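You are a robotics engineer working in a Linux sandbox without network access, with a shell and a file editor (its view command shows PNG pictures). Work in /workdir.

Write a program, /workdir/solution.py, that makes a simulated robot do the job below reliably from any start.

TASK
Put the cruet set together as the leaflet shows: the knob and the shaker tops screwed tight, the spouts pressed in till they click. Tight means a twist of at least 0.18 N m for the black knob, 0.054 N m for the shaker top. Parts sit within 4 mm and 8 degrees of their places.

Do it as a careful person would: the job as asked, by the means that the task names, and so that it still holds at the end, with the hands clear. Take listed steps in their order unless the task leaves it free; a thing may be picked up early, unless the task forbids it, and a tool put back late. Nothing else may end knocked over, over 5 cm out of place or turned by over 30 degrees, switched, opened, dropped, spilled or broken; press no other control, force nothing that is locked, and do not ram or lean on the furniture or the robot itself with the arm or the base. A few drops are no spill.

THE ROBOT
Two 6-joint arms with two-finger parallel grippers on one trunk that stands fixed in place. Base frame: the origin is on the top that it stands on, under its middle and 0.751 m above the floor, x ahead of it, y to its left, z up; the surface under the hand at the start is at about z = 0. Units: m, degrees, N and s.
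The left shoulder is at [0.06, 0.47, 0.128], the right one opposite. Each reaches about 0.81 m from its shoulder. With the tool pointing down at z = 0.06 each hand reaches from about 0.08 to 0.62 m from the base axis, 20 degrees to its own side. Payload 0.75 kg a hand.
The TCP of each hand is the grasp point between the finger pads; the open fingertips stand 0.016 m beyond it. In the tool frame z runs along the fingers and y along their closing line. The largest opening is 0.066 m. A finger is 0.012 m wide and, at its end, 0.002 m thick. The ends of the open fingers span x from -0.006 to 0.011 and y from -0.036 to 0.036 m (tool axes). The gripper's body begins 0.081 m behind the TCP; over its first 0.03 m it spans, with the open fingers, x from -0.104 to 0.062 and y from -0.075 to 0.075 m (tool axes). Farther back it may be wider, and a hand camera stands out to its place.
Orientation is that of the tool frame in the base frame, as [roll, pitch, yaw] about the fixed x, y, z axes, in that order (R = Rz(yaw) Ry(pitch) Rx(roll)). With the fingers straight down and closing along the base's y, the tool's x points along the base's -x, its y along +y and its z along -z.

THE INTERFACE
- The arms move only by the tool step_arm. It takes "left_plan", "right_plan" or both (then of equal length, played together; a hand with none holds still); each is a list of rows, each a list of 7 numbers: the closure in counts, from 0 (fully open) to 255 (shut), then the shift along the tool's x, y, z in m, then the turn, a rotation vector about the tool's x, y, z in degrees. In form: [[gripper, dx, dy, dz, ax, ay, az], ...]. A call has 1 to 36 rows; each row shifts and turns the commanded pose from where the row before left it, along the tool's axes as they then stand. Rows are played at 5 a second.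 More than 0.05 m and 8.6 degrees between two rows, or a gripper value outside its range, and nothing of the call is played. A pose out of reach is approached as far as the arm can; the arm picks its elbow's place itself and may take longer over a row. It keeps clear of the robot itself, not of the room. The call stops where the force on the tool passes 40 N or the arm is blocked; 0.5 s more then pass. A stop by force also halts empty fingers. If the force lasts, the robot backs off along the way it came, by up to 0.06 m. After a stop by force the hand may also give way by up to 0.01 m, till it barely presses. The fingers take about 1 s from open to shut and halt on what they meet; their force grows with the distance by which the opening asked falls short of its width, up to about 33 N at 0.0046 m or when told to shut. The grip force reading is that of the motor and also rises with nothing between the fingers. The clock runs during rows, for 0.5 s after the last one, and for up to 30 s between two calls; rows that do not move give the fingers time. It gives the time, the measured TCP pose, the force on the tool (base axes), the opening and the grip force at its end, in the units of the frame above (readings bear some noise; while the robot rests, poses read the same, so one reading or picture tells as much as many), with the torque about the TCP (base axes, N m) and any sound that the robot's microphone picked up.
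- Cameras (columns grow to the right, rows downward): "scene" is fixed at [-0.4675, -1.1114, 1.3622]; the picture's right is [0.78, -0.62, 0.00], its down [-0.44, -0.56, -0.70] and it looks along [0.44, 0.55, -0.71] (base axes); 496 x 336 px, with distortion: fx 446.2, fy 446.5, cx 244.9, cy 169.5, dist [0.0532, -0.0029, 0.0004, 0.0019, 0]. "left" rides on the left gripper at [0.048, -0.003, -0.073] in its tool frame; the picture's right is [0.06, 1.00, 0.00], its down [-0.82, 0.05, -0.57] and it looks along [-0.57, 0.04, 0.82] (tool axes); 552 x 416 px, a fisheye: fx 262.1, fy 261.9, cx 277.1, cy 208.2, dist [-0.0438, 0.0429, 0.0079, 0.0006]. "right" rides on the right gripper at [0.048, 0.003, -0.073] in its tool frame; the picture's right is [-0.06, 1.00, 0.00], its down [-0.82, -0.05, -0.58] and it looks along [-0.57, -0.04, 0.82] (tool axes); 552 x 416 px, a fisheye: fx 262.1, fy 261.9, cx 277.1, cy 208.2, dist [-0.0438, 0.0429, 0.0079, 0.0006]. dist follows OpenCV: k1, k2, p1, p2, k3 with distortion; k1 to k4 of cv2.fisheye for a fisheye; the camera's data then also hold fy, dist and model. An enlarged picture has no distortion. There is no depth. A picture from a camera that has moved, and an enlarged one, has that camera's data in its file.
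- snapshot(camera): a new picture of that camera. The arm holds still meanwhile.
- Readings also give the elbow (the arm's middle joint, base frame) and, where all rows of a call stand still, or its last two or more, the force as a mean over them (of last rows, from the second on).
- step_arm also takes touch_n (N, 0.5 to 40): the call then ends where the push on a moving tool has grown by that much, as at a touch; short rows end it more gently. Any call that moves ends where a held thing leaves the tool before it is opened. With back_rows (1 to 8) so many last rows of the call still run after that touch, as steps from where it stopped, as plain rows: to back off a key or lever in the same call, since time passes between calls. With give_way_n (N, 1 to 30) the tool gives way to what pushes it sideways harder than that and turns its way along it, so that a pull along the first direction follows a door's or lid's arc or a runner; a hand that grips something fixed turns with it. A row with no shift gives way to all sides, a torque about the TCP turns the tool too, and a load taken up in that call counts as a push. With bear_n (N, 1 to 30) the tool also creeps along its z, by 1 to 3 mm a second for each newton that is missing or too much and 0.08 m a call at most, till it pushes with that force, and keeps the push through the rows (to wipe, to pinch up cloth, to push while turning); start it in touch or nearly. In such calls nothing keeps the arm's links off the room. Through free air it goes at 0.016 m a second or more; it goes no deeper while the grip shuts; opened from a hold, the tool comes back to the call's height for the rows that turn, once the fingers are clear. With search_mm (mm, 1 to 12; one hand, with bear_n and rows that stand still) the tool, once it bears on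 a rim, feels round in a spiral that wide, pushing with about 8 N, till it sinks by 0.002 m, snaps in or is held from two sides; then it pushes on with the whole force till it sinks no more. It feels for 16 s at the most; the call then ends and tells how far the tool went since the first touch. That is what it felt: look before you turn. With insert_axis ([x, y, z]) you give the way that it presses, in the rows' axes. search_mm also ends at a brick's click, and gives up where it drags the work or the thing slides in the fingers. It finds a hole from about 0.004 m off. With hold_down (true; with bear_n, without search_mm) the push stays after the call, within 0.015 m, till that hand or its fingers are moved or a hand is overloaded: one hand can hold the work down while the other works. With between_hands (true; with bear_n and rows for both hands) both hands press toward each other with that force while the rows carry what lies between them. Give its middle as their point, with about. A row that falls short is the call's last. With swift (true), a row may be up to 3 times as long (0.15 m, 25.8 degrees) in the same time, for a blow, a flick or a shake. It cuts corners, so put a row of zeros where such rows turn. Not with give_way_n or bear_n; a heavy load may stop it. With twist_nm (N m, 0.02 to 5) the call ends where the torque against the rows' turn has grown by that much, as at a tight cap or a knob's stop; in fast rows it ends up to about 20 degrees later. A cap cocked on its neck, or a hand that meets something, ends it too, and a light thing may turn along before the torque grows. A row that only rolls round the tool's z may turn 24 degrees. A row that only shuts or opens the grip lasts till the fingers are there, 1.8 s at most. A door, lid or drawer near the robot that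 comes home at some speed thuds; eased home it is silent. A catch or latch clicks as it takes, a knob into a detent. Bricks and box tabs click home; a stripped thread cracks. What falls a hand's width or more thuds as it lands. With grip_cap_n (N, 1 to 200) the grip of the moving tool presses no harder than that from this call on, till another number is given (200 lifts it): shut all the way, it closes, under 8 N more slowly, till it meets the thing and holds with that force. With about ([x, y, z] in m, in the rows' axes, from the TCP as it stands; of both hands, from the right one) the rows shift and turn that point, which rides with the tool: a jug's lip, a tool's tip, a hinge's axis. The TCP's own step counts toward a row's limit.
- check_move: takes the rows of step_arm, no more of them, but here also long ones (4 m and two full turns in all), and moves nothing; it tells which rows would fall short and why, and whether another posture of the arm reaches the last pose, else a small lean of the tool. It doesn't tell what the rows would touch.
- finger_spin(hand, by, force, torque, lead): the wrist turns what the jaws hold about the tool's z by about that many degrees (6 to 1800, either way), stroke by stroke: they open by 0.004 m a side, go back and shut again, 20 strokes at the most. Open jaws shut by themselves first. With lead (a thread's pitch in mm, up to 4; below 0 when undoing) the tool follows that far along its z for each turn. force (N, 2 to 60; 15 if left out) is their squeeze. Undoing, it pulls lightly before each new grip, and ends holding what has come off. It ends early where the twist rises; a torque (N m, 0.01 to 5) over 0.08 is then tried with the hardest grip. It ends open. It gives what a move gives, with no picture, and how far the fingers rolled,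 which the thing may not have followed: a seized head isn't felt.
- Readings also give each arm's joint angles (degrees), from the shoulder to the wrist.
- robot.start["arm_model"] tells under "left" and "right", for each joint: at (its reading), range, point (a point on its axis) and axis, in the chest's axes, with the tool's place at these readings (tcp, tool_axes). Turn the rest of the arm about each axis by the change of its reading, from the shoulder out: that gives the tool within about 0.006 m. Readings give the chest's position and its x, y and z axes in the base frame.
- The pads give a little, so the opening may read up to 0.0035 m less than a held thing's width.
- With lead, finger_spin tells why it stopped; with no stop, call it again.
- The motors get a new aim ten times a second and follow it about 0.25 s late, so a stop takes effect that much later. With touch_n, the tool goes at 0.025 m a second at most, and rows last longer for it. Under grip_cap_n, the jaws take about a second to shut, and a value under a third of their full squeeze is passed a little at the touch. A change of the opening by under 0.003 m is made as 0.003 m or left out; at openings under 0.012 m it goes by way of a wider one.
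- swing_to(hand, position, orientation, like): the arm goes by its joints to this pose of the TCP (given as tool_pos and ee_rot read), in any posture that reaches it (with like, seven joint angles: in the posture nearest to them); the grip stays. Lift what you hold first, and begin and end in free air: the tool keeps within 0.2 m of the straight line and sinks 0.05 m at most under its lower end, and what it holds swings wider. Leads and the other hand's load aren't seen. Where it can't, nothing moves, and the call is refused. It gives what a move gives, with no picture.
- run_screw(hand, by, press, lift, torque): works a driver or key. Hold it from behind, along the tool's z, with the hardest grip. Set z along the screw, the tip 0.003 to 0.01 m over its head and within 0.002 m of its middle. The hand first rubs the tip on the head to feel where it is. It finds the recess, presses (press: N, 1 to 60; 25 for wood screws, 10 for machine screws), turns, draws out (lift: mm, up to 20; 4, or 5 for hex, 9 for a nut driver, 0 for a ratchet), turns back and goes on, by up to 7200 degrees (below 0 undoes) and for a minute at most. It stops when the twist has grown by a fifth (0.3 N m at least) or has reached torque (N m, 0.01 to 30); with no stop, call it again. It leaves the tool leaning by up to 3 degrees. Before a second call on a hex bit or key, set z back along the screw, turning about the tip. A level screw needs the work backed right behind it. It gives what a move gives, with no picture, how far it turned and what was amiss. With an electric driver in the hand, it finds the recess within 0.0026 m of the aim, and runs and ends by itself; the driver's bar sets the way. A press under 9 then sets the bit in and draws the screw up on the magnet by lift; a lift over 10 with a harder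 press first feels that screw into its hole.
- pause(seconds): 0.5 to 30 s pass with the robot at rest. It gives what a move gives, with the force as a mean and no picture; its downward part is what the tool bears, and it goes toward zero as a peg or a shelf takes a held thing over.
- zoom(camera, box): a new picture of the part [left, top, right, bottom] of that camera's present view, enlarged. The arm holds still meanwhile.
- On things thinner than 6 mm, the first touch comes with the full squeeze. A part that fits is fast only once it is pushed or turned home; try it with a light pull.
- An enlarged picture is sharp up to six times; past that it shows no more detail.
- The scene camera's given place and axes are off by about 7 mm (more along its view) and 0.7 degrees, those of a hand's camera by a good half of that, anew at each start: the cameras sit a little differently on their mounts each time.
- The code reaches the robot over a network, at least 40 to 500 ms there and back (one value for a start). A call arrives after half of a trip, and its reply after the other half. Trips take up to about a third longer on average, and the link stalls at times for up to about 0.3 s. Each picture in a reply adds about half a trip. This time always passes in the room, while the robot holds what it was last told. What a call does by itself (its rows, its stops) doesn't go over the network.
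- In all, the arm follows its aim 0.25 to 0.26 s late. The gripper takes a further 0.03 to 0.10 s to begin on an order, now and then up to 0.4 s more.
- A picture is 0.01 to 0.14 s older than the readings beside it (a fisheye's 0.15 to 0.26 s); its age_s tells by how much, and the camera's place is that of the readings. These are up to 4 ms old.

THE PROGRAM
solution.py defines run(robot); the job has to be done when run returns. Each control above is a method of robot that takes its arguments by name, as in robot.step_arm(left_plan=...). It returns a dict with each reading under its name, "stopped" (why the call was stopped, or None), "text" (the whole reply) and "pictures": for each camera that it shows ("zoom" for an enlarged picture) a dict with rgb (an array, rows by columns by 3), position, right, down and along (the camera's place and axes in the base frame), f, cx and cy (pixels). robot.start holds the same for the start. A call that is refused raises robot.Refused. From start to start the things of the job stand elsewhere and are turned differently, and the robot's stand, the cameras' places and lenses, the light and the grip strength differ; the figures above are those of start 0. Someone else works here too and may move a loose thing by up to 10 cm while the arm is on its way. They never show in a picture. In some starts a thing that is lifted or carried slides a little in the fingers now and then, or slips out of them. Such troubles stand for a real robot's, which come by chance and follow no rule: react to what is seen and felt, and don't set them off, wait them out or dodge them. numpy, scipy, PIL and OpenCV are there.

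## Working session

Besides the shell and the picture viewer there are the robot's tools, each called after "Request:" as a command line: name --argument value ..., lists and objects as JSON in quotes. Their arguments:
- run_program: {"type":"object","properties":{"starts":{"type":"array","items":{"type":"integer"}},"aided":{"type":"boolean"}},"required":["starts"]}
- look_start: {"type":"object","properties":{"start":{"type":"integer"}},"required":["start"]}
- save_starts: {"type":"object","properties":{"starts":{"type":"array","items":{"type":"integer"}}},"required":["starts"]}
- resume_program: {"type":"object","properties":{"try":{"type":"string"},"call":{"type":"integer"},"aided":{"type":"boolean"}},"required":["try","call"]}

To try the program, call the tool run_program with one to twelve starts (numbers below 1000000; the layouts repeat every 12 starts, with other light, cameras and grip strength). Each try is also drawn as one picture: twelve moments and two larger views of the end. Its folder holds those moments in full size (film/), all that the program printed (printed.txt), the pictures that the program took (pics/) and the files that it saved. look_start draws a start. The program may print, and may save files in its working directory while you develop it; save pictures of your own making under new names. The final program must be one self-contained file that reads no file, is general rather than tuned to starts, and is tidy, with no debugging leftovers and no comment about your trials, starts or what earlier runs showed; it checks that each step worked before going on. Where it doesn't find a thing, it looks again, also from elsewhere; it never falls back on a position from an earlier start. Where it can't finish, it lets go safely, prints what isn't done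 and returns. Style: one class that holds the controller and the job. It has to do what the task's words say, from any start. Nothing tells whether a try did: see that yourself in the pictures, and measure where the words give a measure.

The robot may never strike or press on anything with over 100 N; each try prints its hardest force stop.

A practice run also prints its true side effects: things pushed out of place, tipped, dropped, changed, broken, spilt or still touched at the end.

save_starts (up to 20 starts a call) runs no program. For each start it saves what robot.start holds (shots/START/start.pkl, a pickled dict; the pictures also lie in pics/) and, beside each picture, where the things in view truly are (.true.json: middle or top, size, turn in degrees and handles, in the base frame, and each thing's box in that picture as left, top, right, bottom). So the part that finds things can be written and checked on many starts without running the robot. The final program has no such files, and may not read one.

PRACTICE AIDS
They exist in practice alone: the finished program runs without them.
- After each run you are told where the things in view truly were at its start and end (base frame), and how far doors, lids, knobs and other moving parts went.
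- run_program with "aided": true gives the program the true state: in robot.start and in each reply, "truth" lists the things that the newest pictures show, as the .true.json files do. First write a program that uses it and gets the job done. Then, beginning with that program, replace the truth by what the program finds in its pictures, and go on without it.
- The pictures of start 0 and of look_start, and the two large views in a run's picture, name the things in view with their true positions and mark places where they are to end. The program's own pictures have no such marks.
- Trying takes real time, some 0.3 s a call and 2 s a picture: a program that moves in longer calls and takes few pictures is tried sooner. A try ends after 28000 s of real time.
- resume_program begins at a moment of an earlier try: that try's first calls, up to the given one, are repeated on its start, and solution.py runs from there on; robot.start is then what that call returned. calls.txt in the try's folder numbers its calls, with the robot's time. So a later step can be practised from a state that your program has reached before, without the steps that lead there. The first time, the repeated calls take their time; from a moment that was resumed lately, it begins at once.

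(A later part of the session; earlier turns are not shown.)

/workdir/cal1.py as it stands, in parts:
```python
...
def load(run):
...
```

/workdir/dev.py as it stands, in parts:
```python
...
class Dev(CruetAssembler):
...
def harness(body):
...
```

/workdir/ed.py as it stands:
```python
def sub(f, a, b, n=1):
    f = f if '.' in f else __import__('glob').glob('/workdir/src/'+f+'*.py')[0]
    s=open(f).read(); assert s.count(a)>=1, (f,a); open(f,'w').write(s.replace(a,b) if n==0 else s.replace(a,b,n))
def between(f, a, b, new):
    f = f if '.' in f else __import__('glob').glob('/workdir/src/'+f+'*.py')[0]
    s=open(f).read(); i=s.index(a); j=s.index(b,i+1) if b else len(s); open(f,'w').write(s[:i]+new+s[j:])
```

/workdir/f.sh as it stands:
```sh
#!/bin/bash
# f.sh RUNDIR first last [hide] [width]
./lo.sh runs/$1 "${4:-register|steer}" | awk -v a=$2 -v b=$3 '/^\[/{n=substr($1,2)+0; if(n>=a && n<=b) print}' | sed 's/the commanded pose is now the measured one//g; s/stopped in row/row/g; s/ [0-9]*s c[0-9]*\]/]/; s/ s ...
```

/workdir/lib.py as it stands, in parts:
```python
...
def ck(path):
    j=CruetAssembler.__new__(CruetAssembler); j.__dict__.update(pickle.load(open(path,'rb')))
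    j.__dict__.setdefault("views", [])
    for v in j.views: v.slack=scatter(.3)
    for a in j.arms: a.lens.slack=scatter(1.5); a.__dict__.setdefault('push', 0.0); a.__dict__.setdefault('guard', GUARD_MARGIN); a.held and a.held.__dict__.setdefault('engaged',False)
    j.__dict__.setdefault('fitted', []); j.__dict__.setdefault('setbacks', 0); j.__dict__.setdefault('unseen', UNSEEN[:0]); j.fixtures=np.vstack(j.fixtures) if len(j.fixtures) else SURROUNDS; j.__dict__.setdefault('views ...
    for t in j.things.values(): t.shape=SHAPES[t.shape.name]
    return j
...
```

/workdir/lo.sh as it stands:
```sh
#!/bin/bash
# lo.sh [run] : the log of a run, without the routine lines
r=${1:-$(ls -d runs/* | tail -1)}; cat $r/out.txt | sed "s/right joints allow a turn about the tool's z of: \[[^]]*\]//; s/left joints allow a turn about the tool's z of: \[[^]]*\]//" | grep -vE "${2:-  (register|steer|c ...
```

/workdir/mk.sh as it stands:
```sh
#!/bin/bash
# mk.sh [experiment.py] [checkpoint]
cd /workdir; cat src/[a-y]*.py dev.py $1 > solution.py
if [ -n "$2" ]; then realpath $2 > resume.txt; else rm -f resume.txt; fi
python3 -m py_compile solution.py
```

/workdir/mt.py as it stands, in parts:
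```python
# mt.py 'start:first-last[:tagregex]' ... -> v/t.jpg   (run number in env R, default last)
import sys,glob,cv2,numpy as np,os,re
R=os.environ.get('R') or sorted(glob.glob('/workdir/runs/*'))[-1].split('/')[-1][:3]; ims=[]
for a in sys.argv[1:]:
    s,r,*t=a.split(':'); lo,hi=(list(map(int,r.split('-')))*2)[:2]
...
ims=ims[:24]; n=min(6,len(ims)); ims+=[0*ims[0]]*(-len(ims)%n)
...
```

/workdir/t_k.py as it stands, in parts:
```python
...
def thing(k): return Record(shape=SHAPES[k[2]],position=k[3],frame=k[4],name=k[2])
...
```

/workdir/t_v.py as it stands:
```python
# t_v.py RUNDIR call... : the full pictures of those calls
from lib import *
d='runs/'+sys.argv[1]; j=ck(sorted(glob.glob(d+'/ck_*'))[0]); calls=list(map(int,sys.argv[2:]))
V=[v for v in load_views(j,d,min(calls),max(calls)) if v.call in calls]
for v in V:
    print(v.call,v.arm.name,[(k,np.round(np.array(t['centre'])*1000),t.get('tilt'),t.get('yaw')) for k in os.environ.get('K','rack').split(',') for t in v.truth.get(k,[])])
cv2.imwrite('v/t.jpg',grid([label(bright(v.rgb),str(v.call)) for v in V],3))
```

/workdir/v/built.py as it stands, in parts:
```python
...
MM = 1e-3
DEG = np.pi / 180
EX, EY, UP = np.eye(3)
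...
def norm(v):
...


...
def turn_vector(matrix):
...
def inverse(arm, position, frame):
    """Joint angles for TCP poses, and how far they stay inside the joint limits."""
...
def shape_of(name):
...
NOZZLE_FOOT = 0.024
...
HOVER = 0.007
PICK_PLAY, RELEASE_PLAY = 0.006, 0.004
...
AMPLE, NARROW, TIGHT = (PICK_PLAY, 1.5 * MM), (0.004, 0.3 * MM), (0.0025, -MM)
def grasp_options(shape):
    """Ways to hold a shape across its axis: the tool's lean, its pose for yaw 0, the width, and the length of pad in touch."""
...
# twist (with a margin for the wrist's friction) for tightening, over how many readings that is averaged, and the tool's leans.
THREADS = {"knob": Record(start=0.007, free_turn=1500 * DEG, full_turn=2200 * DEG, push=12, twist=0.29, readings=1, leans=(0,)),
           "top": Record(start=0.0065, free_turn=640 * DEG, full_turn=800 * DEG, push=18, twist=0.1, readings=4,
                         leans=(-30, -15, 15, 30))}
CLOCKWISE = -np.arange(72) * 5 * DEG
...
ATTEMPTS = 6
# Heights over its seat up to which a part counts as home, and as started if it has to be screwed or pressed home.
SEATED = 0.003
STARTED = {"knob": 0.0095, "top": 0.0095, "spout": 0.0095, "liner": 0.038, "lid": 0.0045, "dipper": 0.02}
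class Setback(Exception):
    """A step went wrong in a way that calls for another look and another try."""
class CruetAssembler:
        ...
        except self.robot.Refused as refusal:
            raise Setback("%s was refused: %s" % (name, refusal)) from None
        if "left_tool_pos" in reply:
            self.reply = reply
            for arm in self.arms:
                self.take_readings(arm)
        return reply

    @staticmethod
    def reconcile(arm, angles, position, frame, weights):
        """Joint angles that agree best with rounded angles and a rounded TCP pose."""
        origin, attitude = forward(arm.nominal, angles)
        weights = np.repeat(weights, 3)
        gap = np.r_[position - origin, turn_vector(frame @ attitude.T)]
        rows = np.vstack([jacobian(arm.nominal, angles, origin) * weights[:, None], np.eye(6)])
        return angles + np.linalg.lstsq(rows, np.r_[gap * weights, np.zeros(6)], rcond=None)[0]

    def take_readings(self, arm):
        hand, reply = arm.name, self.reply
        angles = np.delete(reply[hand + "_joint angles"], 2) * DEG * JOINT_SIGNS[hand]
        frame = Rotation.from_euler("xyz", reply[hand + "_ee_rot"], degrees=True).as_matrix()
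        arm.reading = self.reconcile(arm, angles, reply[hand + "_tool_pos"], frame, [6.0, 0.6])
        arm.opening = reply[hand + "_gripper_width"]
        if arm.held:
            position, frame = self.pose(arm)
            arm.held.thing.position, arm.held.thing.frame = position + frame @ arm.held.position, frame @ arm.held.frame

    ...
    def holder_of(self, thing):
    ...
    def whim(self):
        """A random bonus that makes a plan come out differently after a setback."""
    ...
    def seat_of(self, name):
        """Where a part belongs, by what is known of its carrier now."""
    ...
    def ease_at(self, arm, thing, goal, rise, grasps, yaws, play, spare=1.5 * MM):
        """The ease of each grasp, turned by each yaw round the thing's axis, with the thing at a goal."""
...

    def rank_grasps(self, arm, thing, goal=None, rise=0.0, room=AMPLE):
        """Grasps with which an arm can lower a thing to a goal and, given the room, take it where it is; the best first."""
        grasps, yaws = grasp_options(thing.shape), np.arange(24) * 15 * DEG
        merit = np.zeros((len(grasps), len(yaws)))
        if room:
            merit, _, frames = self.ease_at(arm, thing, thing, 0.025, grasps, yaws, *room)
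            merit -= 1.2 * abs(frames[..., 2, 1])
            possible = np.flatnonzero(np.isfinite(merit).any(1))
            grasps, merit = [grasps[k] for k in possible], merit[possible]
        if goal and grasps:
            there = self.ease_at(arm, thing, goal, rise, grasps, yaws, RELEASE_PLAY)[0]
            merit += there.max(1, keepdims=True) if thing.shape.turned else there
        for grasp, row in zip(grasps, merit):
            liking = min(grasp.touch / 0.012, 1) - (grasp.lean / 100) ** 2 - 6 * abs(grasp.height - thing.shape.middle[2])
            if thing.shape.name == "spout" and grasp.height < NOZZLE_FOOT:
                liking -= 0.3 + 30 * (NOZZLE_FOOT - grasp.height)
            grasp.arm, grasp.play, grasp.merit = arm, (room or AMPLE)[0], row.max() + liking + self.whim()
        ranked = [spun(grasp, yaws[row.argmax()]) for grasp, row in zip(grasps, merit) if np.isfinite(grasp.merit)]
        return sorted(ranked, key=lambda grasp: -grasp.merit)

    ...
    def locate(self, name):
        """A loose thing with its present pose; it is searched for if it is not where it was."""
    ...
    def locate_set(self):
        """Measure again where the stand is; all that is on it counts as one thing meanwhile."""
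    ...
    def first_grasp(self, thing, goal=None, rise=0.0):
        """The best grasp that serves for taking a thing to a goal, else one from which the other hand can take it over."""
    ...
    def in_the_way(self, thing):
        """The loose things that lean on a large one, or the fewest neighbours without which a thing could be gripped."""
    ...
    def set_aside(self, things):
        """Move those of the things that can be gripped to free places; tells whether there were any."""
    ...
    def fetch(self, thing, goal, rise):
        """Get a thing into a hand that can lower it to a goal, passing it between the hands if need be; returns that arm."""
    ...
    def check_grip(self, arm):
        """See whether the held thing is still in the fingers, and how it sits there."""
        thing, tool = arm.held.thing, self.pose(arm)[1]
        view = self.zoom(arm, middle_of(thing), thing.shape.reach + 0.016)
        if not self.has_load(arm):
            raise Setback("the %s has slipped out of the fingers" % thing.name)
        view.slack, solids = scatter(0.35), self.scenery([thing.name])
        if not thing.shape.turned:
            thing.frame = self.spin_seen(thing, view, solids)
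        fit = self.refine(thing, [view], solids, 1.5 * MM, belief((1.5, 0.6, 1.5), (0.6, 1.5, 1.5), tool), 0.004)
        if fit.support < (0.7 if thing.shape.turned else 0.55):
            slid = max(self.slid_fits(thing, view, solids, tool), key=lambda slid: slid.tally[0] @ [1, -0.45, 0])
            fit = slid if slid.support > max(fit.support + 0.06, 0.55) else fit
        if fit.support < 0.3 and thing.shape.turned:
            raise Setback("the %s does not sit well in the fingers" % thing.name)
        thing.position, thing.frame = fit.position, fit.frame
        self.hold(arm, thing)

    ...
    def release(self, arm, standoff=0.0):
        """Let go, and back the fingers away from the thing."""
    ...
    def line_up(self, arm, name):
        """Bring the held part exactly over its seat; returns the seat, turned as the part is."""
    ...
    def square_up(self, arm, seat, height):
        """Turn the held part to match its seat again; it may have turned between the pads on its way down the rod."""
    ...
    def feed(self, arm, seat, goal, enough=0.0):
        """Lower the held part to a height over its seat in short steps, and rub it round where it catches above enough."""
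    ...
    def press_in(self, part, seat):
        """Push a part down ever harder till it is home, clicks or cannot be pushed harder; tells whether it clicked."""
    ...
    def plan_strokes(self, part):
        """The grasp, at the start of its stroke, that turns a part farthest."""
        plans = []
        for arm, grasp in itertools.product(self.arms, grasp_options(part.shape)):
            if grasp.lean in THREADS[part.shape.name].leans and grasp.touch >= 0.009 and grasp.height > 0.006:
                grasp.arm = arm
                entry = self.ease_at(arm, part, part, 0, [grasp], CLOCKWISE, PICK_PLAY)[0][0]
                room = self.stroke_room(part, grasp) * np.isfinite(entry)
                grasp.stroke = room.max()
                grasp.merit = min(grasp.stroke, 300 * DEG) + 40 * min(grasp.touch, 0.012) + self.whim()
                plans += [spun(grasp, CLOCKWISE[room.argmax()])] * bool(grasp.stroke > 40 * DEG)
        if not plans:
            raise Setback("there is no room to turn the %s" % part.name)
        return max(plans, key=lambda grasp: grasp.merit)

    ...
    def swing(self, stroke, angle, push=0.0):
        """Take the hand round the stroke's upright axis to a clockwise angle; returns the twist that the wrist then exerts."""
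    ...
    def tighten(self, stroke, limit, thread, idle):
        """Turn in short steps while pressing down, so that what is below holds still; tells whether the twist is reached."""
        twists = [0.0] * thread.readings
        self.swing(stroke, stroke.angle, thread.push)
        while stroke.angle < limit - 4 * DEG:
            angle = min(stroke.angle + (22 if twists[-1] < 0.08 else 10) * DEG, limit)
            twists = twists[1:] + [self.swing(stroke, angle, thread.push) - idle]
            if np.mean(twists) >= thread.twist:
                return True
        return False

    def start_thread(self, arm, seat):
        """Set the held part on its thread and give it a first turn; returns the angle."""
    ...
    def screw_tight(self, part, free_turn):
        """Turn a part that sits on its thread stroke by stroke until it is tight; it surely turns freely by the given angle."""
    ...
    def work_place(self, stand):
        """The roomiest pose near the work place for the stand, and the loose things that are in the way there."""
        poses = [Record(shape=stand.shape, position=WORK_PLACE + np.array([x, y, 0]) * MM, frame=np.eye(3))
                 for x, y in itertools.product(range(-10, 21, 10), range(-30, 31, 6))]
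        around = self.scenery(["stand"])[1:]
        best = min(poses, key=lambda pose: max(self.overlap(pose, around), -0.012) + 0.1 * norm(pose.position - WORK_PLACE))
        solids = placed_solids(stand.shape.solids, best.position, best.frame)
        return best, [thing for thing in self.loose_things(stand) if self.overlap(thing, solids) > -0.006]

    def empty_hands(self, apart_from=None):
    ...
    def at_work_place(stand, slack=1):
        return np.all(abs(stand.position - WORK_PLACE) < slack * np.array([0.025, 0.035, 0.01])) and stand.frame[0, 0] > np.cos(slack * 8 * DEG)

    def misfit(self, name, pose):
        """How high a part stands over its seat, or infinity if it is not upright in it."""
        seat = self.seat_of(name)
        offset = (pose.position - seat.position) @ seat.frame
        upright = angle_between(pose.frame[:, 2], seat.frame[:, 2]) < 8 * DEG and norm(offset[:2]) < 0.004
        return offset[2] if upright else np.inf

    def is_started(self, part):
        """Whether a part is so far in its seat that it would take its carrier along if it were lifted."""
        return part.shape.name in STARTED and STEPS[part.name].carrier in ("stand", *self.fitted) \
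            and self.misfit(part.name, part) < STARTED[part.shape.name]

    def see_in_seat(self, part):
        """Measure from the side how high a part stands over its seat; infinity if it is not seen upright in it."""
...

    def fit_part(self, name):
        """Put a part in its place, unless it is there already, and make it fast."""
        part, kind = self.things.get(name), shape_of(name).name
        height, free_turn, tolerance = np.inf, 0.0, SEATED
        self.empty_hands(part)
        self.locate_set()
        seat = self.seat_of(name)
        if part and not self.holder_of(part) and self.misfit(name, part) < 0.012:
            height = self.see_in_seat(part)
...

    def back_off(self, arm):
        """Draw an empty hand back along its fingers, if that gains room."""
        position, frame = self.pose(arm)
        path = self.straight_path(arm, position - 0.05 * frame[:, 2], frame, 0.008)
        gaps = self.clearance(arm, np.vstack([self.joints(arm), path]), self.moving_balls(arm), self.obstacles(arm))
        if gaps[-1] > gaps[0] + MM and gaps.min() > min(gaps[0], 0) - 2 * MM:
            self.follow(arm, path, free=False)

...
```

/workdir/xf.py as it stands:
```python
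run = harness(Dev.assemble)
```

```bash
cd /workdir && ./f.sh 052_start41 228 300 'steer' 150 | cut -c1-150 | head -36; cat > t_x.py <<'E'
from lib import *
j = ck('runs/052_start41/ck_0254_setback.pkl'); part = j.things['knob']; print(part.position, j.things['stand'].position, turn_vector(j.things['stand'].frame)/DEG)
for arm, grasp in itertools.product(j.arms, grasp_options(part.shape)):
    if grasp.lean == 0 and grasp.touch >= .009:
        grasp.arm = arm; close = Record(**{**vars(grasp), "retreat": 0.002})
        e, P, F = j.ease_at(arm, part, part, 0, [close], CLOCKWISE, RELEASE_PLAY); q, s = inverse(arm, P[0], F[0])
        e2 = j.ease_at(arm, part, part, 0, [grasp], CLOCKWISE, PICK_PLAY)[0][0]
        q2, s2 = inverse(arm, P[0] + grasp.retreat * UP, F[0])
        print(arm.name, grasp.height, grasp.retreat, e.max(), e2.max(), q[0] / DEG, s.max() / DEG, q2[0] / DEG, s2.max() / DEG)
E
python3 t_x.py
```

```text
[230]    reach_for knob sup 0.83 n 49 d [ 2.3  0.5 -1.8] rot [-0.   0.1 -0. ]
[235]    check_grip knob sup 0.83 n 56 d [-0.5  0.4  0. ] rot [-0.3  0.2  0. ]
[235]   width 32.6 force 19.4
[237]    check_grip knob sup 0.73 n 58 d [-0.3 -0.1  0.1] rot [ 0.1  0.1 -0. ]
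[239]    register stand sup 0.00 n 0 d [0. 0. 0.] rot [0. 0. 0.]
[241]    register stand sup 0.63 n 16 d [ 0.  0. -0.] rot [0. 0. 0.]
[241]    sight_in knob sup 0.78 n 39 d [-1.2  1.1  1.7] rot [ 0.  -0.3  0. ]
[244]    register stand sup 0.60 n 13 d [-0. -0. -0.] rot [ 0. -0. -0.]
[244]    sight_in knob sup 0.81 n 80 d [-1.  -0.1  2.2] rot [-0.1 -0.3 -0. ]
[246]   lower to 5.8 short 1.4 off [0.2 0.3] F [0.1, -1.1, 8.6]
[247]   circle 1.0 at 4.5 short 2.7 off [-0.   0.1] F [-0.1, 2.4, 0.2]
[250]   stroke 145 [-2] off [-1.9 -0.3 -0.4]
[254] SETBACK there is no room to turn the knob @ fit_part>screw_tight>plan_strokes>plan_strokes
[256] ===== knob 1
[260]    inspect set merit 0.45 lead 0.00 sup 0.61 d [ 0.1 -0.3 -0.3] tilt 0 
[262]    register collar sup 0.83 n 64 d [ 0. -0.  0.] rot [ 0.  0. -0.]
[262]    see_in_seat knob sup 0.83 n 64 d [-0.5  0.5  6.7] rot [-0.1 -0.  -0. ]
[264]    register collar sup 0.73 n 56 d [ 0. -0. -0.] rot [-0. -0.  0.]
[264]    see_in_seat knob sup 0.81 n 128 d [-0.4  0.3  6.8] rot [-0.2  0.1 -0. ]
[264]   seen height 6.8
[264] SETBACK there is no room to turn the knob @ fit_part>screw_tight>plan_strokes>plan_strokes
[265] ===== knob 2
[269]    inspect set merit 0.47 lead 0.00 sup 0.64 d [ 0.1 -0.2 -0.2] tilt 0 
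[270]    register collar sup 0.74 n 71 d [-0.  0.  0.] rot [-0.  0. -0.]
[270]    see_in_seat knob sup 0.78 n 62 d [ 0.5 -0.3  6.5] rot [ 0.1  0.5 -0. ]
[272]    register collar sup 0.84 n 69 d [ 0.  0. -0.] rot [-0.  0. -0.]
[272]    see_in_seat knob sup 0.78 n 125 d [-0.2  0.2  6.8] rot [-0.1 -0.1 -0. ]
[272]   seen height 6.8
[272] SETBACK there is no room to turn the knob @ fit_part>screw_tight>plan_strokes>plan_strokes
[273] ===== knob 3
[277]    inspect set merit 0.37 lead 0.00 sup 0.59 d [-0.4  0.9 -0.1] tilt 0 
[279]    register collar sup 0.77 n 70 d [ 0.  0. -0.] rot [-0.  0.  0.]
[279]    see_in_seat knob sup 0.79 n 63 d [-0.5 -0.7  6.5] rot [ 0.   0.1 -0. ]
[282]    register collar sup 0.67 n 58 d [-0.  0. -0.] rot [-0. -0.  0.]
[282]    see_in_seat knob sup 0.81 n 124 d [-0.3  0.3  6.8] rot [ 0.2  0.  -0. ]
[282]   seen height 6.8
[0.28 0.01 0.18] [0.29 0.01 0.  ] [-0.  -0.   0.2]
left 0.031 0.022 0.8459187560732263 -inf [-64.55  36.77  37.25   0.65 105.84 -64.37] 10.246374478892657 [-64.58  40.84  25.33   0.68 113.69 -64.3 ] -1.668564798598211
left 0.028 0.025 0.8679240028077696 -inf [-64.55  36.44  38.44   0.65 104.98 -64.38] 11.43602126363068 [-64.58  40.84  25.33   0.68 113.69 -64.3 ] -1.668564798598211
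left 0.025 0.022 0.8459187560732263 -inf [-64.55  36.77  37.25   0.65 105.84 -64.37] 10.246374478892657 [-64.58  40.84  25.33   0.68 113.69 -64.3 ] -1.668564798598211
left 0.025 0.028000000000000004 0.8858864445673773 -inf [-64.55  36.14  39.57   0.65 104.16 -64.39] 12.567609308270274 [-64.58  40.84  25.33   0.68 113.69 -64.3 ] -1.668564798598211
left 0.022 0.025 0.8679240028077696 -inf [-64.55  36.44  38.44   0.65 104.98 -64.38] 11.43602126363068 [-64.58  40.84  25.33   0.68 113.69 -64.3 ] -1.668564798598211
left 0.022 0.031000000000000003 0.9007171927182155 -inf [-64.54  35.86  40.65   0.64 103.35 -64.39] 13.647754891569955 [-64.58  40.84  25.33   0.68 113.69 -64.3 ] -1.668564798598211
left 0.019 0.028000000000000004 0.8858864445673773 -inf [-64.55  36.14  39.57   0.65 104.16 -64.39] 12.567609308270274 [-64.58  40.84  25.33   0.68 113.69 -64.3 ] -1.668564798598211
left 0.019 0.034 0.9130840567845513 -inf [-64.54  35.61  41.68   0.64 102.57 -64.4 ] 14.681851001951461 [-64.58  40.84  25.33   0.68 113.69 -64.3 ] -1.668564798598211
left 0.016 0.031000000000000003 0.9007171927182155 -inf [-64.54  35.86  40.65   0.64 103.35 -64.39] 13.647754891569955 [-64.58  40.84  25.33   0.68 113.69 -64.3 ] -1.668564798598211
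left 0.016 0.037000000000000005 0.9234863401264203 -inf [-64.53  35.38  42.67   0.64 101.81 -64.4 ] 15.674362087472863 [-64.58  40.84  25.33   0.68 113.69 -64.3 ] -1.668564798598211
right 0.031 0.022 -inf -inf [ 64.51  41.69  29.31   0.33 109.22  64.62] 2.305916283929992 [ 64.5   48.82  11.23   0.36 120.17  64.68] -15.772729456960342
right 0.028 0.025 0.6506431388943097 -inf [ 64.51  41.13  30.94   0.33 108.14  64.61] 3.9405842231951986 [ 64.5   48.82  11.23   0.36 120.17  64.68] -15.772729456960342
right 0.025 0.022 -inf -inf [ 64.51  41.69  29.31   0.33 109.22  64.62] 2.305916283929992 [ 64.5   48.82  11.23   0.36 120.17  64.68] -15.772729456960342
right 0.025 0.028000000000000004 0.713451510104556 -inf [ 64.51  40.64  32.44   0.32 107.13  64.61] 5.438800640517117 [ 64.5   48.82  11.23   0.36 120.17  64.68] -15.772729456960342
right 0.022 0.025 0.6506431388943097 -inf [ 64.51  41.13  30.94   0.33 108.14  64.61] 3.9405842231951986 [ 64.5   48.82  11.23   0.36 120.17  64.68] -15.772729456960342
right 0.022 0.031000000000000003 0.7612290677255437 -inf [ 64.51  40.21  33.83   0.32 106.17  64.6 ] 6.827613589083474 [ 64.5   48.82  11.23   0.36 120.17  64.68] -15.772729456960342
right 0.019 0.028000000000000004 0.713451510104556 -inf [ 64.51  40.64  32.44   0.32 107.13  64.61] 5.438800640517117 [ 64.5   48.82  11.23   0.36 120.17  64.68] -15.772729456960342
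right 0.019 0.034 0.798478237835776 -inf [ 64.52  39.83  35.13   0.32 105.26  64.6 ] 8.12600425407032 [ 64.5   48.82  11.23   0.36 120.17  64.68] -15.772729456960342
right 0.016 0.031000000000000003 0.7612290677255437 -inf [ 64.51  40.21  33.83   0.32 106.17  64.6 ] 6.827613589083474 [ 64.5   48.82  11.23   0.36 120.17  64.68] -15.772729456960342
right 0.016 0.037000000000000005 0.8280927333534644 -inf [ 64.52  39.48  36.35   0.32 104.38  64.6 ] 9.347902486270778 [ 64.5   48.82  11.23   0.36 120.17  64.68] -15.772729456960342
```

```bash
cd /workdir && ./f.sh 052_start40 1152 1185 'steer|register' 130; ./f.sh 052_start44 1312 1335 'steer|register' 130 | grep -E 'pick|check|SLID|sight'; ./f.sh 052_start45 1130 1152 'steer|register' 130 | grep -E 'pick|check|SLID|sight'; R=052 python3 mt.py '40:1160-1172' '44:1323-1330' '45:1143-1147'; cat t_cg2.py | head -30
```

```text
[1152]    inspect set merit 0.42 lead 0.00 sup 0.78 d [0.3 0.2 0.7] tilt 0 
[1156]    inspect dipper merit 0.44 lead 69.08 sup 0.90 d [ 0.6 -1.9 -2.1] tilt 1 TRUE [1.7 0.1 1.1] tilt 0
[1156] pick dipper right lean -15 h 38 touch 10 merit 2.64 at [ 217.3 -340.1   28.8] z [-2.3 -1.3 -9.7]
[1159]    reach_for dipper sup 0.79 n 28 d [-1.   1.1 -0.4] rot [ 0.  -0.1  0. ]
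[1164]    check_grip dipper sup 0.62 n 16 d [-0.3  0.3 -0.3] rot [-0.1 -0.2 -0.2]
[1164]   SLID dipper [ 5.4  3.5 -2.8] [  8.7 -15.9  -0. ] TRUE [-2.5 -3.6  2.6] tilt 1
[1164]   width 13.8 force 18.3
[1166]    check_grip dipper sup 0.62 n 17 d [0.3 0.  0.1] rot [-0.2  0.1 -0.2]
[1166]   SLID dipper [-2.   4.5  3.9] [14.1  7.7  0.1] TRUE [2.9 0.4 1.1] tilt 19
[1168]    check_grip dipper sup 0.72 n 18 d [-0.   0.3  0.1] rot [ 0.2  0.2 -0.1]
[1170]    sight_in dipper sup 0.79 n 17 d [ 0.6 -1.5  0.5] rot [0.1 0.1 0. ]
[1172]    sight_in dipper sup 0.49 n 78 d [ 0.6  2.2 -1.5] rot [0.3 0.3 0. ]
[1175]    sight_in dipper sup 0.52 n 125 d [-0.9  1.  -1.5] rot [0.4 0.2 0. ]
[1179]   lower to 21.2 short 0.3 off [0.5 0.5] F [0.1, 1.0, 1.6]
[1180]   lower to 15.5 short 0.7 off [ 0.6 -0.7] F [0.6, -0.2, 0.9]
[1315] pick dipper right lean -15 h 38 touch 10 merit 2.64 at [ 221.  -338.2   28.5] z [-2.3 -1.2 -9.7]
[1323]    check_grip dipper sup 0.61 n 17 d [-0.4  0.3 -0.3] rot [-0.3  0.4 -0.1]
[1323]   SLID dipper [ 5.8  3.4 -3.2] [  8.1 -16.1  -0.1] TRUE [-7.5 -6.   3.8] tilt 0
[1325]    check_grip dipper sup 0.64 n 19 d [ 0.3 -0.2 -0.2] rot [ 0.   0.2 -0.1]
[1325]   SLID dipper [-1.7  3.5 11.2] [10.   6.1  0.1] TRUE [-2.9 -0.1 -5.4] tilt 21
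[1327]    check_grip dipper sup 0.69 n 22 d [ 0.   0.  -0.1] rot [ 0.  0. -0.]
[1329]    sight_in dipper sup 0.70 n 22 d [ 0.   0.4 -0. ] rot [0.1 0.1 0. ]
[1331]    sight_in dipper sup 0.40 n 56 d [ 0.7 -2.9  1.2] rot [-0.2 -0.4 -0. ]
[1333]    sight_in dipper sup 0.43 n 128 d [ 0.5  0.4 -5. ] rot [ 2.2 -0.2 -0. ]
[1135] pick lid left lean 15 h 14 touch 6 merit 2.09 at [173.5 208.    4.1] z [ 6.4 -1.8 -7.5]
[1143]    check_grip lid sup 0.52 n 51 d [-0.8  0.9  0.4] rot [-0.2 -0.9  0. ]
[1143]   SLID lid [ 1.2  0.4 -0.2] [ -6.9 -25.7   0.1] TRUE [-3.3 -0.3  0.3] tilt 51
[1145]    check_grip lid sup 0.80 n 49 d [-0.2 -0.3  0.5] rot [-0.3  0.  -0. ]
[1149]    sight_in lid sup 0.83 n 67 d [1.1 0.  0.1] rot [-1.2  1.3 -0. ]
[1151]    sight_in lid sup 0.84 n 128 d [ 0.9 -1.6  0.7] rot [-1.5  1.7 -0. ]
from lib import *
import re,collections
rng=np.random.default_rng(1); res=collections.defaultdict(list)
for d in sys.argv[1:]:
    cks=sorted(glob.glob(d+'/ck_*')); seen=set()
    for l in open(d+'/out.txt'):
        m=re.match(r'\[(\d+) .*check_grip (\w+) sup (\S+)',l)
        if not m or m[1] in seen: continue
        seen.add(m[1]); call,kind=int(m[1]),m[2]
        if float(m[3])<0.6 or kind in('stand',): continue
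        j=ck([k for k in cks if int(k.split('ck_')[1][:4])<call][-1]); v=load_views(j,d,call,call)[0]; a=v.arm; a.reading=v.reading; p,tool=j.pose(a)
        T=[t for t in v.truth.get(kind,[]) if norm(p-t['centre'])<0.07 and t.get('tilt',9)<3]
        if not T: continue
        name=min((k for k,t in j.things.items() if t.shape.name==kind and k not in j.fitted),key=lambda k:k); t=j.things[name]
        t.frame=np.eye(3); t.position=np.array(T[-1]['centre'])-t.shape.middle; t.position-=tool[:,1]*((t.position-p)@tool[:,1]); v.slack=scatter(.35); solids=j.scenery([name])
        ref=j.refine(t,[v],solids,.003,belief((5,.6,5),(0.6,1,.6),tool),0.008)
        if ref.support<0.6: continue
        for k in range(2):
            sw=turn(tool[:,1]*rng.uniform(-20,20)*DEG*(k==1)); size=min(.022,.5*t.shape.reach)
            t.frame=sw@ref.frame; t.position=p+sw@(ref.position+ref.frame[:,2]*rng.uniform(-.5,1)*size+np.cross(ref.frame[:,2],tool[:,1])*rng.uniform(-.005,.005)-p)
            a.opening=[o for b,r,o in v.postures if b is a][0]; a.grasp=Record(width=a.opening); j.hold(a,t); j.zoom=lambda *x:v
            try: j.check_grip(a); e='%.0f/%.0f'%(norm(middle_of(t)-middle_of(ref))/MM,angle_between(t.frame[:,2],ref.frame[:,2])/DEG)
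            except Setback: e='X'
            res[kind].append(e)
for k,v in res.items(): print(k,*v)
```

View /workdir/v/t.jpg

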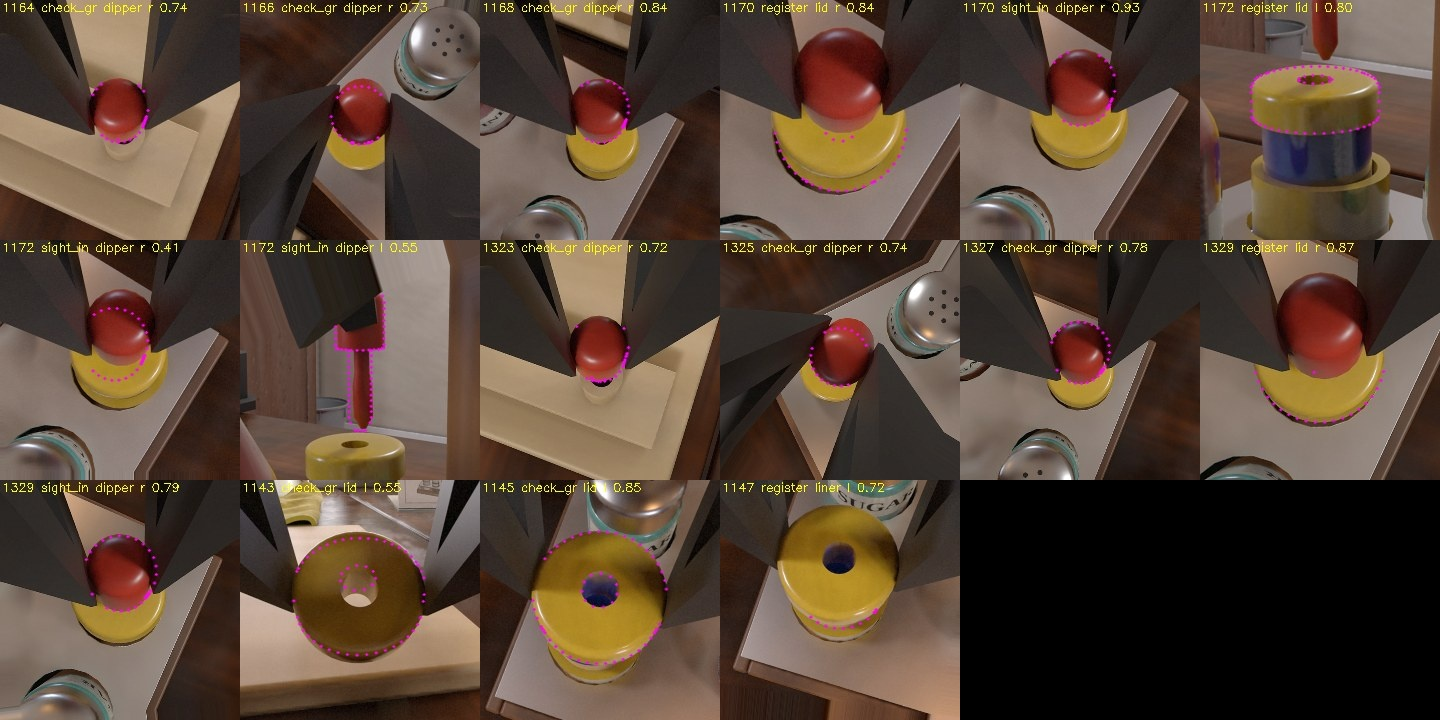

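```bash
cd /workdir && ./f.sh 052_start45 1030 1125 'steer|register|inspect set' 150 | grep -vE 'see_in_seat' | tail -32; echo; ./f.sh 052_start44 1262 1310 'steer|register|inspect set' 130; echo; ./f.sh 052_start44 97 113 'steer|register' 140
```

```text
[1035]    check_grip liner sup 0.88 n 81 d [-0.3  0.5  0.1] rot [-0.5  0.1  0.1]
[1035]   width 26.6 force 17.6
[1037]    check_grip liner sup 0.91 n 81 d [-0.6  0.   0.1] rot [ 0. -0. -0.]
[1039]    sight_in liner sup 0.90 n 36 d [ 0.7 -0.5  0.2] rot [ 0.1  0.  -0. ]
[1042]    sight_in liner sup 0.90 n 119 d [ 0.9 -0.4  0.3] rot [ 0.3 -0.3  0. ]
[1044]   lower to 37.0 short 3.0 off [1.  0.3] F [-0.3, -1.5, 7.5]
[1045]   circle 1.0 at 35.6 short 3.9 off [1.8 1.7] F [-0.4, -1.7, 4.0]
[1046]   circle 1.6 at 35.6 short 3.3 off [1.7 1.5] F [0.3, -2.6, 2.2]
[1047]   circle 2.2 at 35.6 short 2.9 off [1.1 1.9] F [-1.2, -2.4, 4.1]
[1048]   circle 2.8 at 35.6 short 2.9 off [1.3 1.6] F [0.3, -3.3, 1.7]
[1049]   circle 3.4 at 34.6 short 3.4 off [1.  1.8] F [-1.0, -4.0, 4.5]
[1063] STOP step_arm press_in press_in row 2 (right hand): the force on the tool passed its limit at 46 N (the readings are from after the stop); the 
[1063] SETBACK the right arm was stopped: row 2 (right hand): the force on the tool passed its limit at 46 N (the readings are from after the stop); t
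[1071] ===== liner 1
[1077]   seen height 1.6
[1082]    reach_for liner sup 0.89 n 51 d [-2.6  1.2 -0.4] rot [-0.2 -0.5 -0. ]
[1085] SETBACK the liner was not gripped properly @ fit_part>press_in>press_in>grip
[1088] ===== liner 2
[1094]   seen height 1.3
[1097]    reach_for liner sup 0.89 n 49 d [-1.9 -1.6 -0.4] rot [ 0.2 -0.3 -0. ]
[1100] SETBACK the liner was not gripped properly @ fit_part>press_in>press_in>grip
[1105] ===== liner 3
[1110]   seen height 1.7
[1113]    reach_for liner sup 0.89 n 49 d [-0.5 -1.2 -0.7] rot [ 0.2 -0.1 -0. ]
[1122]   pressed False sank 0.8 to 0.8 12
[1125]   seen height 1.7
[1125] DONE liner liner [0, -2, 1] t1
[1125] ===== lid 0

[1265]    sight_in lid sup 0.83 n 61 d [-0.2  0.4  0.7] rot [ 0.5 -0.4 -0. ]
[1267]    sight_in lid sup 0.85 n 107 d [0.9 1.1 0. ] rot [ 0.8 -0.3 -0. ]
[1272]   lower to 1.1 short -0.9 off [0.5 0.1] F [0.1, -0.8, 4.5]
[1277]   pressed False sank 0.6 to -0.4 5
[1284]   seen height inf
[1284] SETBACK the lid does not sit in its place @ fit_part
[1288] ===== lid 1
[1293]    see_in_seat lid sup 0.77 n 37 d [ 0.  -0.4  2.1] rot [-0.1  0.6  0. ]
[1293]   seen height 2.1
[1296]    reach_for lid sup 0.87 n 54 d [ 0.6 -2.7 -2.9] rot [-0. -0. -0.]
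[1304]   pressed False sank 1.2 to 0.9 11
[1307]    see_in_seat lid sup 0.76 n 35 d [0.3 0.  2.3] rot [-0.3  0.8  0. ]
[1307]   seen height 2.3
[1307] DONE lid lid [0, -1, 1] t1
[1307] ===== dipper 0

[98]    reach_for stand sup 0.77 n 239 d [ 1.4 -0.2 -1.6] rot [-0.  -0.1 -0.2]
[104]    check_grip stand sup 0.70 n 210 d [ 0.7 -0.1 -0.9] rot [ 0.  -0.2 -0. ]
[104]   width 7.5 force 32.6
[109]    check_grip stand sup 0.23 n 213 d [1.5 0.5 0.7] rot [ 0.4 -0.2 -0.6]
[109]   SLID stand [ 13.  -11.5   0.7] [ 0.8  0.2 87.4] TRUE [ 3.4  0.7 -4.1] tilt 7
[109] SETBACK the stand is out of reach of its place as it is held @ place_stand>set_down>carry
[110] ===== stand
[110] PARK stand
[113] SETBACK the stand cannot be put in place as it was held @ place_stand>fetch
```

```bash
cd /workdir && ./f.sh 052_start44 94 135 'steer|register' 140 | grep -E 'pick|inspect|SEARCH'; python3 - <<'E'
import pickle
for s,(a,b) in ((44,(90,135)),(45,(85,125))):
    f=open('/workdir/runs/052_start%d/views.pkl'%s,'rb'); last=None
    while True:
        try: v=pickle.load(f)
        except EOFError: break
        t=v['truth'].get('stand',[{}])[0]; q=(t.get('centre'),t.get('yaw'),t.get('tilt'))
        if q!=last and a<=v['call']<=b: print(s,v['call'],q)
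        last=q
E
sed -n '104,113p' runs/052_start44/calls.txt | tr '\n' ';'; K=stand python3 t_v.py 052_start44 104 109 | tail -2 | cut -c1-200
```

```text
[94] pick stand right lean -15 h 152 touch 18 merit 2.59 at [324.3 -14.    2.8] z [-0.8  2.5 -9.7]
[119]    inspect stand merit 0.35 lead 0.00 sup 0.78 d [-4.1 -0.9 -4.3] tilt 0 TRUE [-0.4 -1.3  0.7] tilt 0
[119] pick stand right lean 0 h 158 touch 17 merit 3.49 at [258.2  11.2  -0.7] z [  0.   0. -10.]
44 104 ([0.324, -0.028, 0.114], 4.0, 0)
44 109 ([0.259, 0.0, 0.113], -8.0, 7)
44 117 ([0.256, -0.002, 0.091], -9.0, 0)
44 127 ([0.256, -0.002, 0.114], -9.0, 0)
44 129 ([0.252, 0.004, 0.117], -90.0, 0)
44 135 ([0.252, 0.002, 0.091], -90.0, 0)
45 95 ([0.336, 0.005, 0.113], 167.0, 0)
45 100 ([0.255, -0.005, 0.115], -142.0, 1)
45 102 ([0.252, -0.013, 0.119], -90.0, 0)
45 108 ([0.251, -0.013, 0.091], -90.0, 0)
104 245.4 s snapshot;105 251.7 s step_arm;106 260.0 s step_arm;107 267.8 s step_arm;108 269.9 s step_arm;109 270.0 s snapshot;110 273.8 s pause;111 276.6 s step_arm;112 277.8 s step_arm;113 279.9 s step_arm;104 right [('stand', array([324., -28., 114.]), 0, 4.0)]
109 right [('stand', array([259.,   0., 113.]), 7, -8.0)]
```

View /workdir/v/t.jpg

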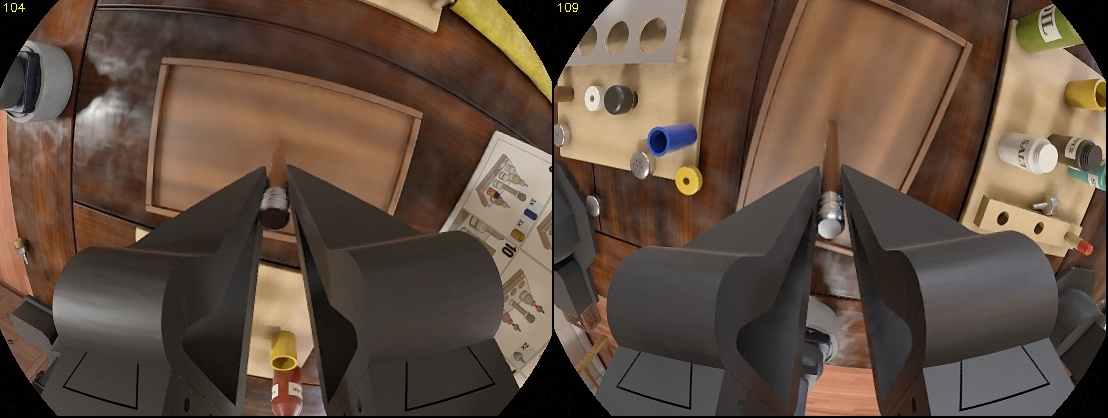

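```bash
cd /workdir && cat > e1.py <<'E'
from ed import *
sub('a_x', '''push=12, twist=0.29, readings=1, leans=(0,)),''', '''push=12, twist=0.29, readings=1,
                          leans=(-30, -15, 0, 15, 30)),''')
sub('e_g', '''40 * min(grasp.touch, 0.012) + self.whim()''' if False else 'XX', 'XX') if False else None
sub('g_s', '40 * min(grasp.touch, 0.012) + self.whim()', '40 * min(grasp.touch, 0.012) + (grasp.lean == 0) + self.whim()')
sub('h_j', 'range(-10, 21, 10)', 'range(-10, 11, 5)')
sub('h_j', 'np.array([0.025, 0.035, 0.01])', 'np.array([0.017, 0.035, 0.01])')
sub('h_j', '''    def misfit(self, name, pose):
        """How high a part stands over its seat, or infinity if it is not upright in it."""''', '''    def misfit(self, name, pose, slack=1):
        """How high a part stands over its seat, or infinity if it is not upright in it, within so many times the tolerance."""''')
sub('h_j', '< 8 * DEG and norm(offset[:2]) < 0.004', '< slack * 8 * DEG and norm(offset[:2]) < slack * 0.004')
sub('h_j', 'self.misfit(part.name, part) < STARTED', 'self.misfit(part.name, part, 2.5) < STARTED')
between('h_j', '    def fit_part(', '    def back_off(', '''    def find_part(self, name):
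        """A part that is not yet fitted, and how high it stands over its seat if it has been put in already."""
        part = self.things.get(name)
        if self.holder_of(part):
            return part, np.inf
        if part and self.misfit(name, part, 2.5) < 0.012 and (height := self.see_in_seat(part)) < np.inf:
            return part, height
        part = self.locate(name)
        height = self.misfit(name, part, 2.5 if self.is_started(part) else 1)
        if height == np.inf and self.set_aside(self.in_the_way(part)):
            part = self.locate(name)
        return part, height

    def put_in(self, part):
        """Fetch a part and set it in or on its seat; returns that seat, and by how much the part has been screwed on."""
        kind, seat = part.shape.name, self.seat_of(part.name)
        arm = self.fetch(part, seat, seat.depth + HOVER)
        seat = self.line_up(arm, part.name)
        if kind in THREADS:
            return seat, self.start_thread(arm, seat)
        if kind == "rack":
            self.feed(arm, seat, 2 * HOVER)
            self.square_up(arm, seat, 1.5 * HOVER)
        if kind in STARTED:
            self.feed(arm, seat, STARTED[kind] - 2 * MM, seat.depth - 1.2 * MM)
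        else:
            self.feed(arm, seat, 0)
        return seat, 0.0

    def fit_part(self, name):
        """Put a part in its place, unless it is there already, make it fast and see that it sits there."""
        kind, free_turn = shape_of(name).name, 0.0
        home = SNAPPED if kind == "spout" else SEATED
        self.empty_hands(None if self.setbacks == 3 and shape_of(name).turned else self.things.get(name))
        self.locate_set()
        seat, (part, height) = self.seat_of(name), self.find_part(name)
        if height > STARTED.get(kind, SEATED):
            seat, turned = self.put_in(part)
            free_turn = THREADS[kind].free_turn - turned if kind in THREADS else 0.0
        if kind in THREADS:
            self.screw_tight(part, free_turn)
        elif kind in STARTED and height > home and self.press_in(part, seat):
            home = SEATED
        if arm := self.holder_of(part):
            self.release(arm)
        if self.see_in_seat(part) > home:
            raise Setback("the %s does not sit in its place" % name)
        seat = self.seat_of(name)
        part.position, part.frame = seat.position, seat.frame
        self.fitted.append(name)

''')
sub('a_x', '''# Heights over its seat up to which a part counts as home, and as started if it has to be screwed or pressed home.
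SEATED = 0.003''', '''# Heights over its seat up to which a part counts as home, a spout as snapped in though no click was heard,
# and a part that has to be screwed or pressed home as started.
SEATED, SNAPPED = 0.003, 0.0013''')
sub('f_h', '''fit = slid if slid.support > max(fit.support + 0.06, 0.55) else fit''', '''fit = slid if slid.support > max(fit.support + 0.03 + 4 / slid.tally[0, 1], 0.55) else fit''')
sub('e_g', '''            liking = min(grasp.touch / 0.012, 1) - (grasp.lean / 100) ** 2 - 6 * abs(grasp.height - thing.shape.middle[2])
            if thing.shape.name == "spout" and grasp.height < NOZZLE_FOOT:
                liking -= 0.3 + 30 * (NOZZLE_FOOT - grasp.height)
            grasp.arm, grasp.play, grasp.merit = arm, (room or AMPLE)[0], row.max() + liking + self.whim()''', '''            grasp.arm, grasp.play, grasp.merit = arm, (room or AMPLE)[0], row.max() + self.liking(thing.shape, grasp) + self.whim()''')
sub('e_g', '    def rank_grasps(', '''    @staticmethod
    def liking(shape, grasp):
        """The worth of a grasp by itself. A spout is pressed by its nozzle, and the hand's camera should see the dipper's stalk."""
        worth = min(grasp.touch / 0.012, 1) - (grasp.lean / 100) ** 2 - 6 * abs(grasp.height - shape.middle[2])
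        if shape.name == "spout" and grasp.height < NOZZLE_FOOT:
            worth -= 0.3 + 30 * (NOZZLE_FOOT - grasp.height)
        if shape.name == "dipper":
            worth -= 0.5 * np.exp(-((grasp.lean + 28) / 30) ** 2)
        return worth

    def rank_grasps(''')
E
python3 e1.py && ./mk.sh xf.py && cat > t_x.py <<'E'
from lib import *
j = ck('runs/052_start41/ck_0254_setback.pkl'); part = j.things['knob']; p0 = part.position.copy()
for d in ((0,0),(.03,0),(.07,-.01),(-.02,0),(-.08,0.02)):
    for n in ['stand','knob']+j.fitted: j.things[n].position = j.things[n].position + np.r_[d,0]
    try: g = j.plan_strokes(part); print(d, g.arm.name, g.lean, g.height, g.touch, g.stroke/DEG)
    except Setback as e: print(d,e)
    for n in ['stand','knob']+j.fitted: j.things[n].position = j.things[n].position - np.r_[d,0]
j = ck(glob.glob('runs/052_start40/ck_*_lid.pkl')[0]); s=j.seat_of('dipper'); g=j.first_grasp(j.things['dipper'],s,s.depth+HOVER); print(g.lean,g.height,g.touch,g.merit)
E
python3 t_x.py; grep -n 'support *=' src/c_*.py | cut -c1-200
```

```text
(0, 0) left 15 0.022 0.015 190.0
(0.03, 0) left 30 0.028 0.013000000000000001 170.0
(0.07, -0.01) right 30 0.028 0.013000000000000001 150.0
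(-0.02, 0) left 0 0.028 0.012 325.0
(-0.08, 0.02) left 0 0.028 0.012 325.0
15 0.037599999999999995 0.01 2.5196815924749836
src/c_vision.py:246:                      shifts=[(sight.shift, sight.slack) for sight in sights], support=tally[:, 0].sum() / (tally[:, 1].sum() + 3),
```

```bash
cd /workdir && cat > e1.py <<'E'
from ed import *
sub('h_j', 'elif kind in STARTED and height > home and self.press_in', 'elif kind in STARTED and (height > home or kind == "spout") and self.press_in')
sub('h_j', '''        if self.see_in_seat(part) > home:''', '''        if kind == "knob":
            self.locate_set()
        if self.see_in_seat(part) > home:''')
sub('g_s', '''        twists = [0.0] * thread.readings
''', '''        twists, step = [0.0] * thread.readings, 10 * DEG
''')
sub('g_s', '''            angle = min(stroke.angle + (22 if twists[-1] < 0.08 else 10) * DEG, limit)
            twists = twists[1:] + [self.swing(stroke, angle, thread.push) - idle]
''', '''            twists = twists[1:] + [self.swing(stroke, min(stroke.angle + step, limit), thread.push) - idle]
            step = (22 if twists[-1] < 0.08 else 10) * DEG
''')
E
python3 e1.py; cat > xf.py <<'E'
if os.getcwd()[-2:] in ('46', '47', '48'): THREADS['knob'].leans = (-30, -15, 15, 30)
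run = harness(Dev.assemble)
E
./mk.sh xf.py
```

```text
(no output)
```

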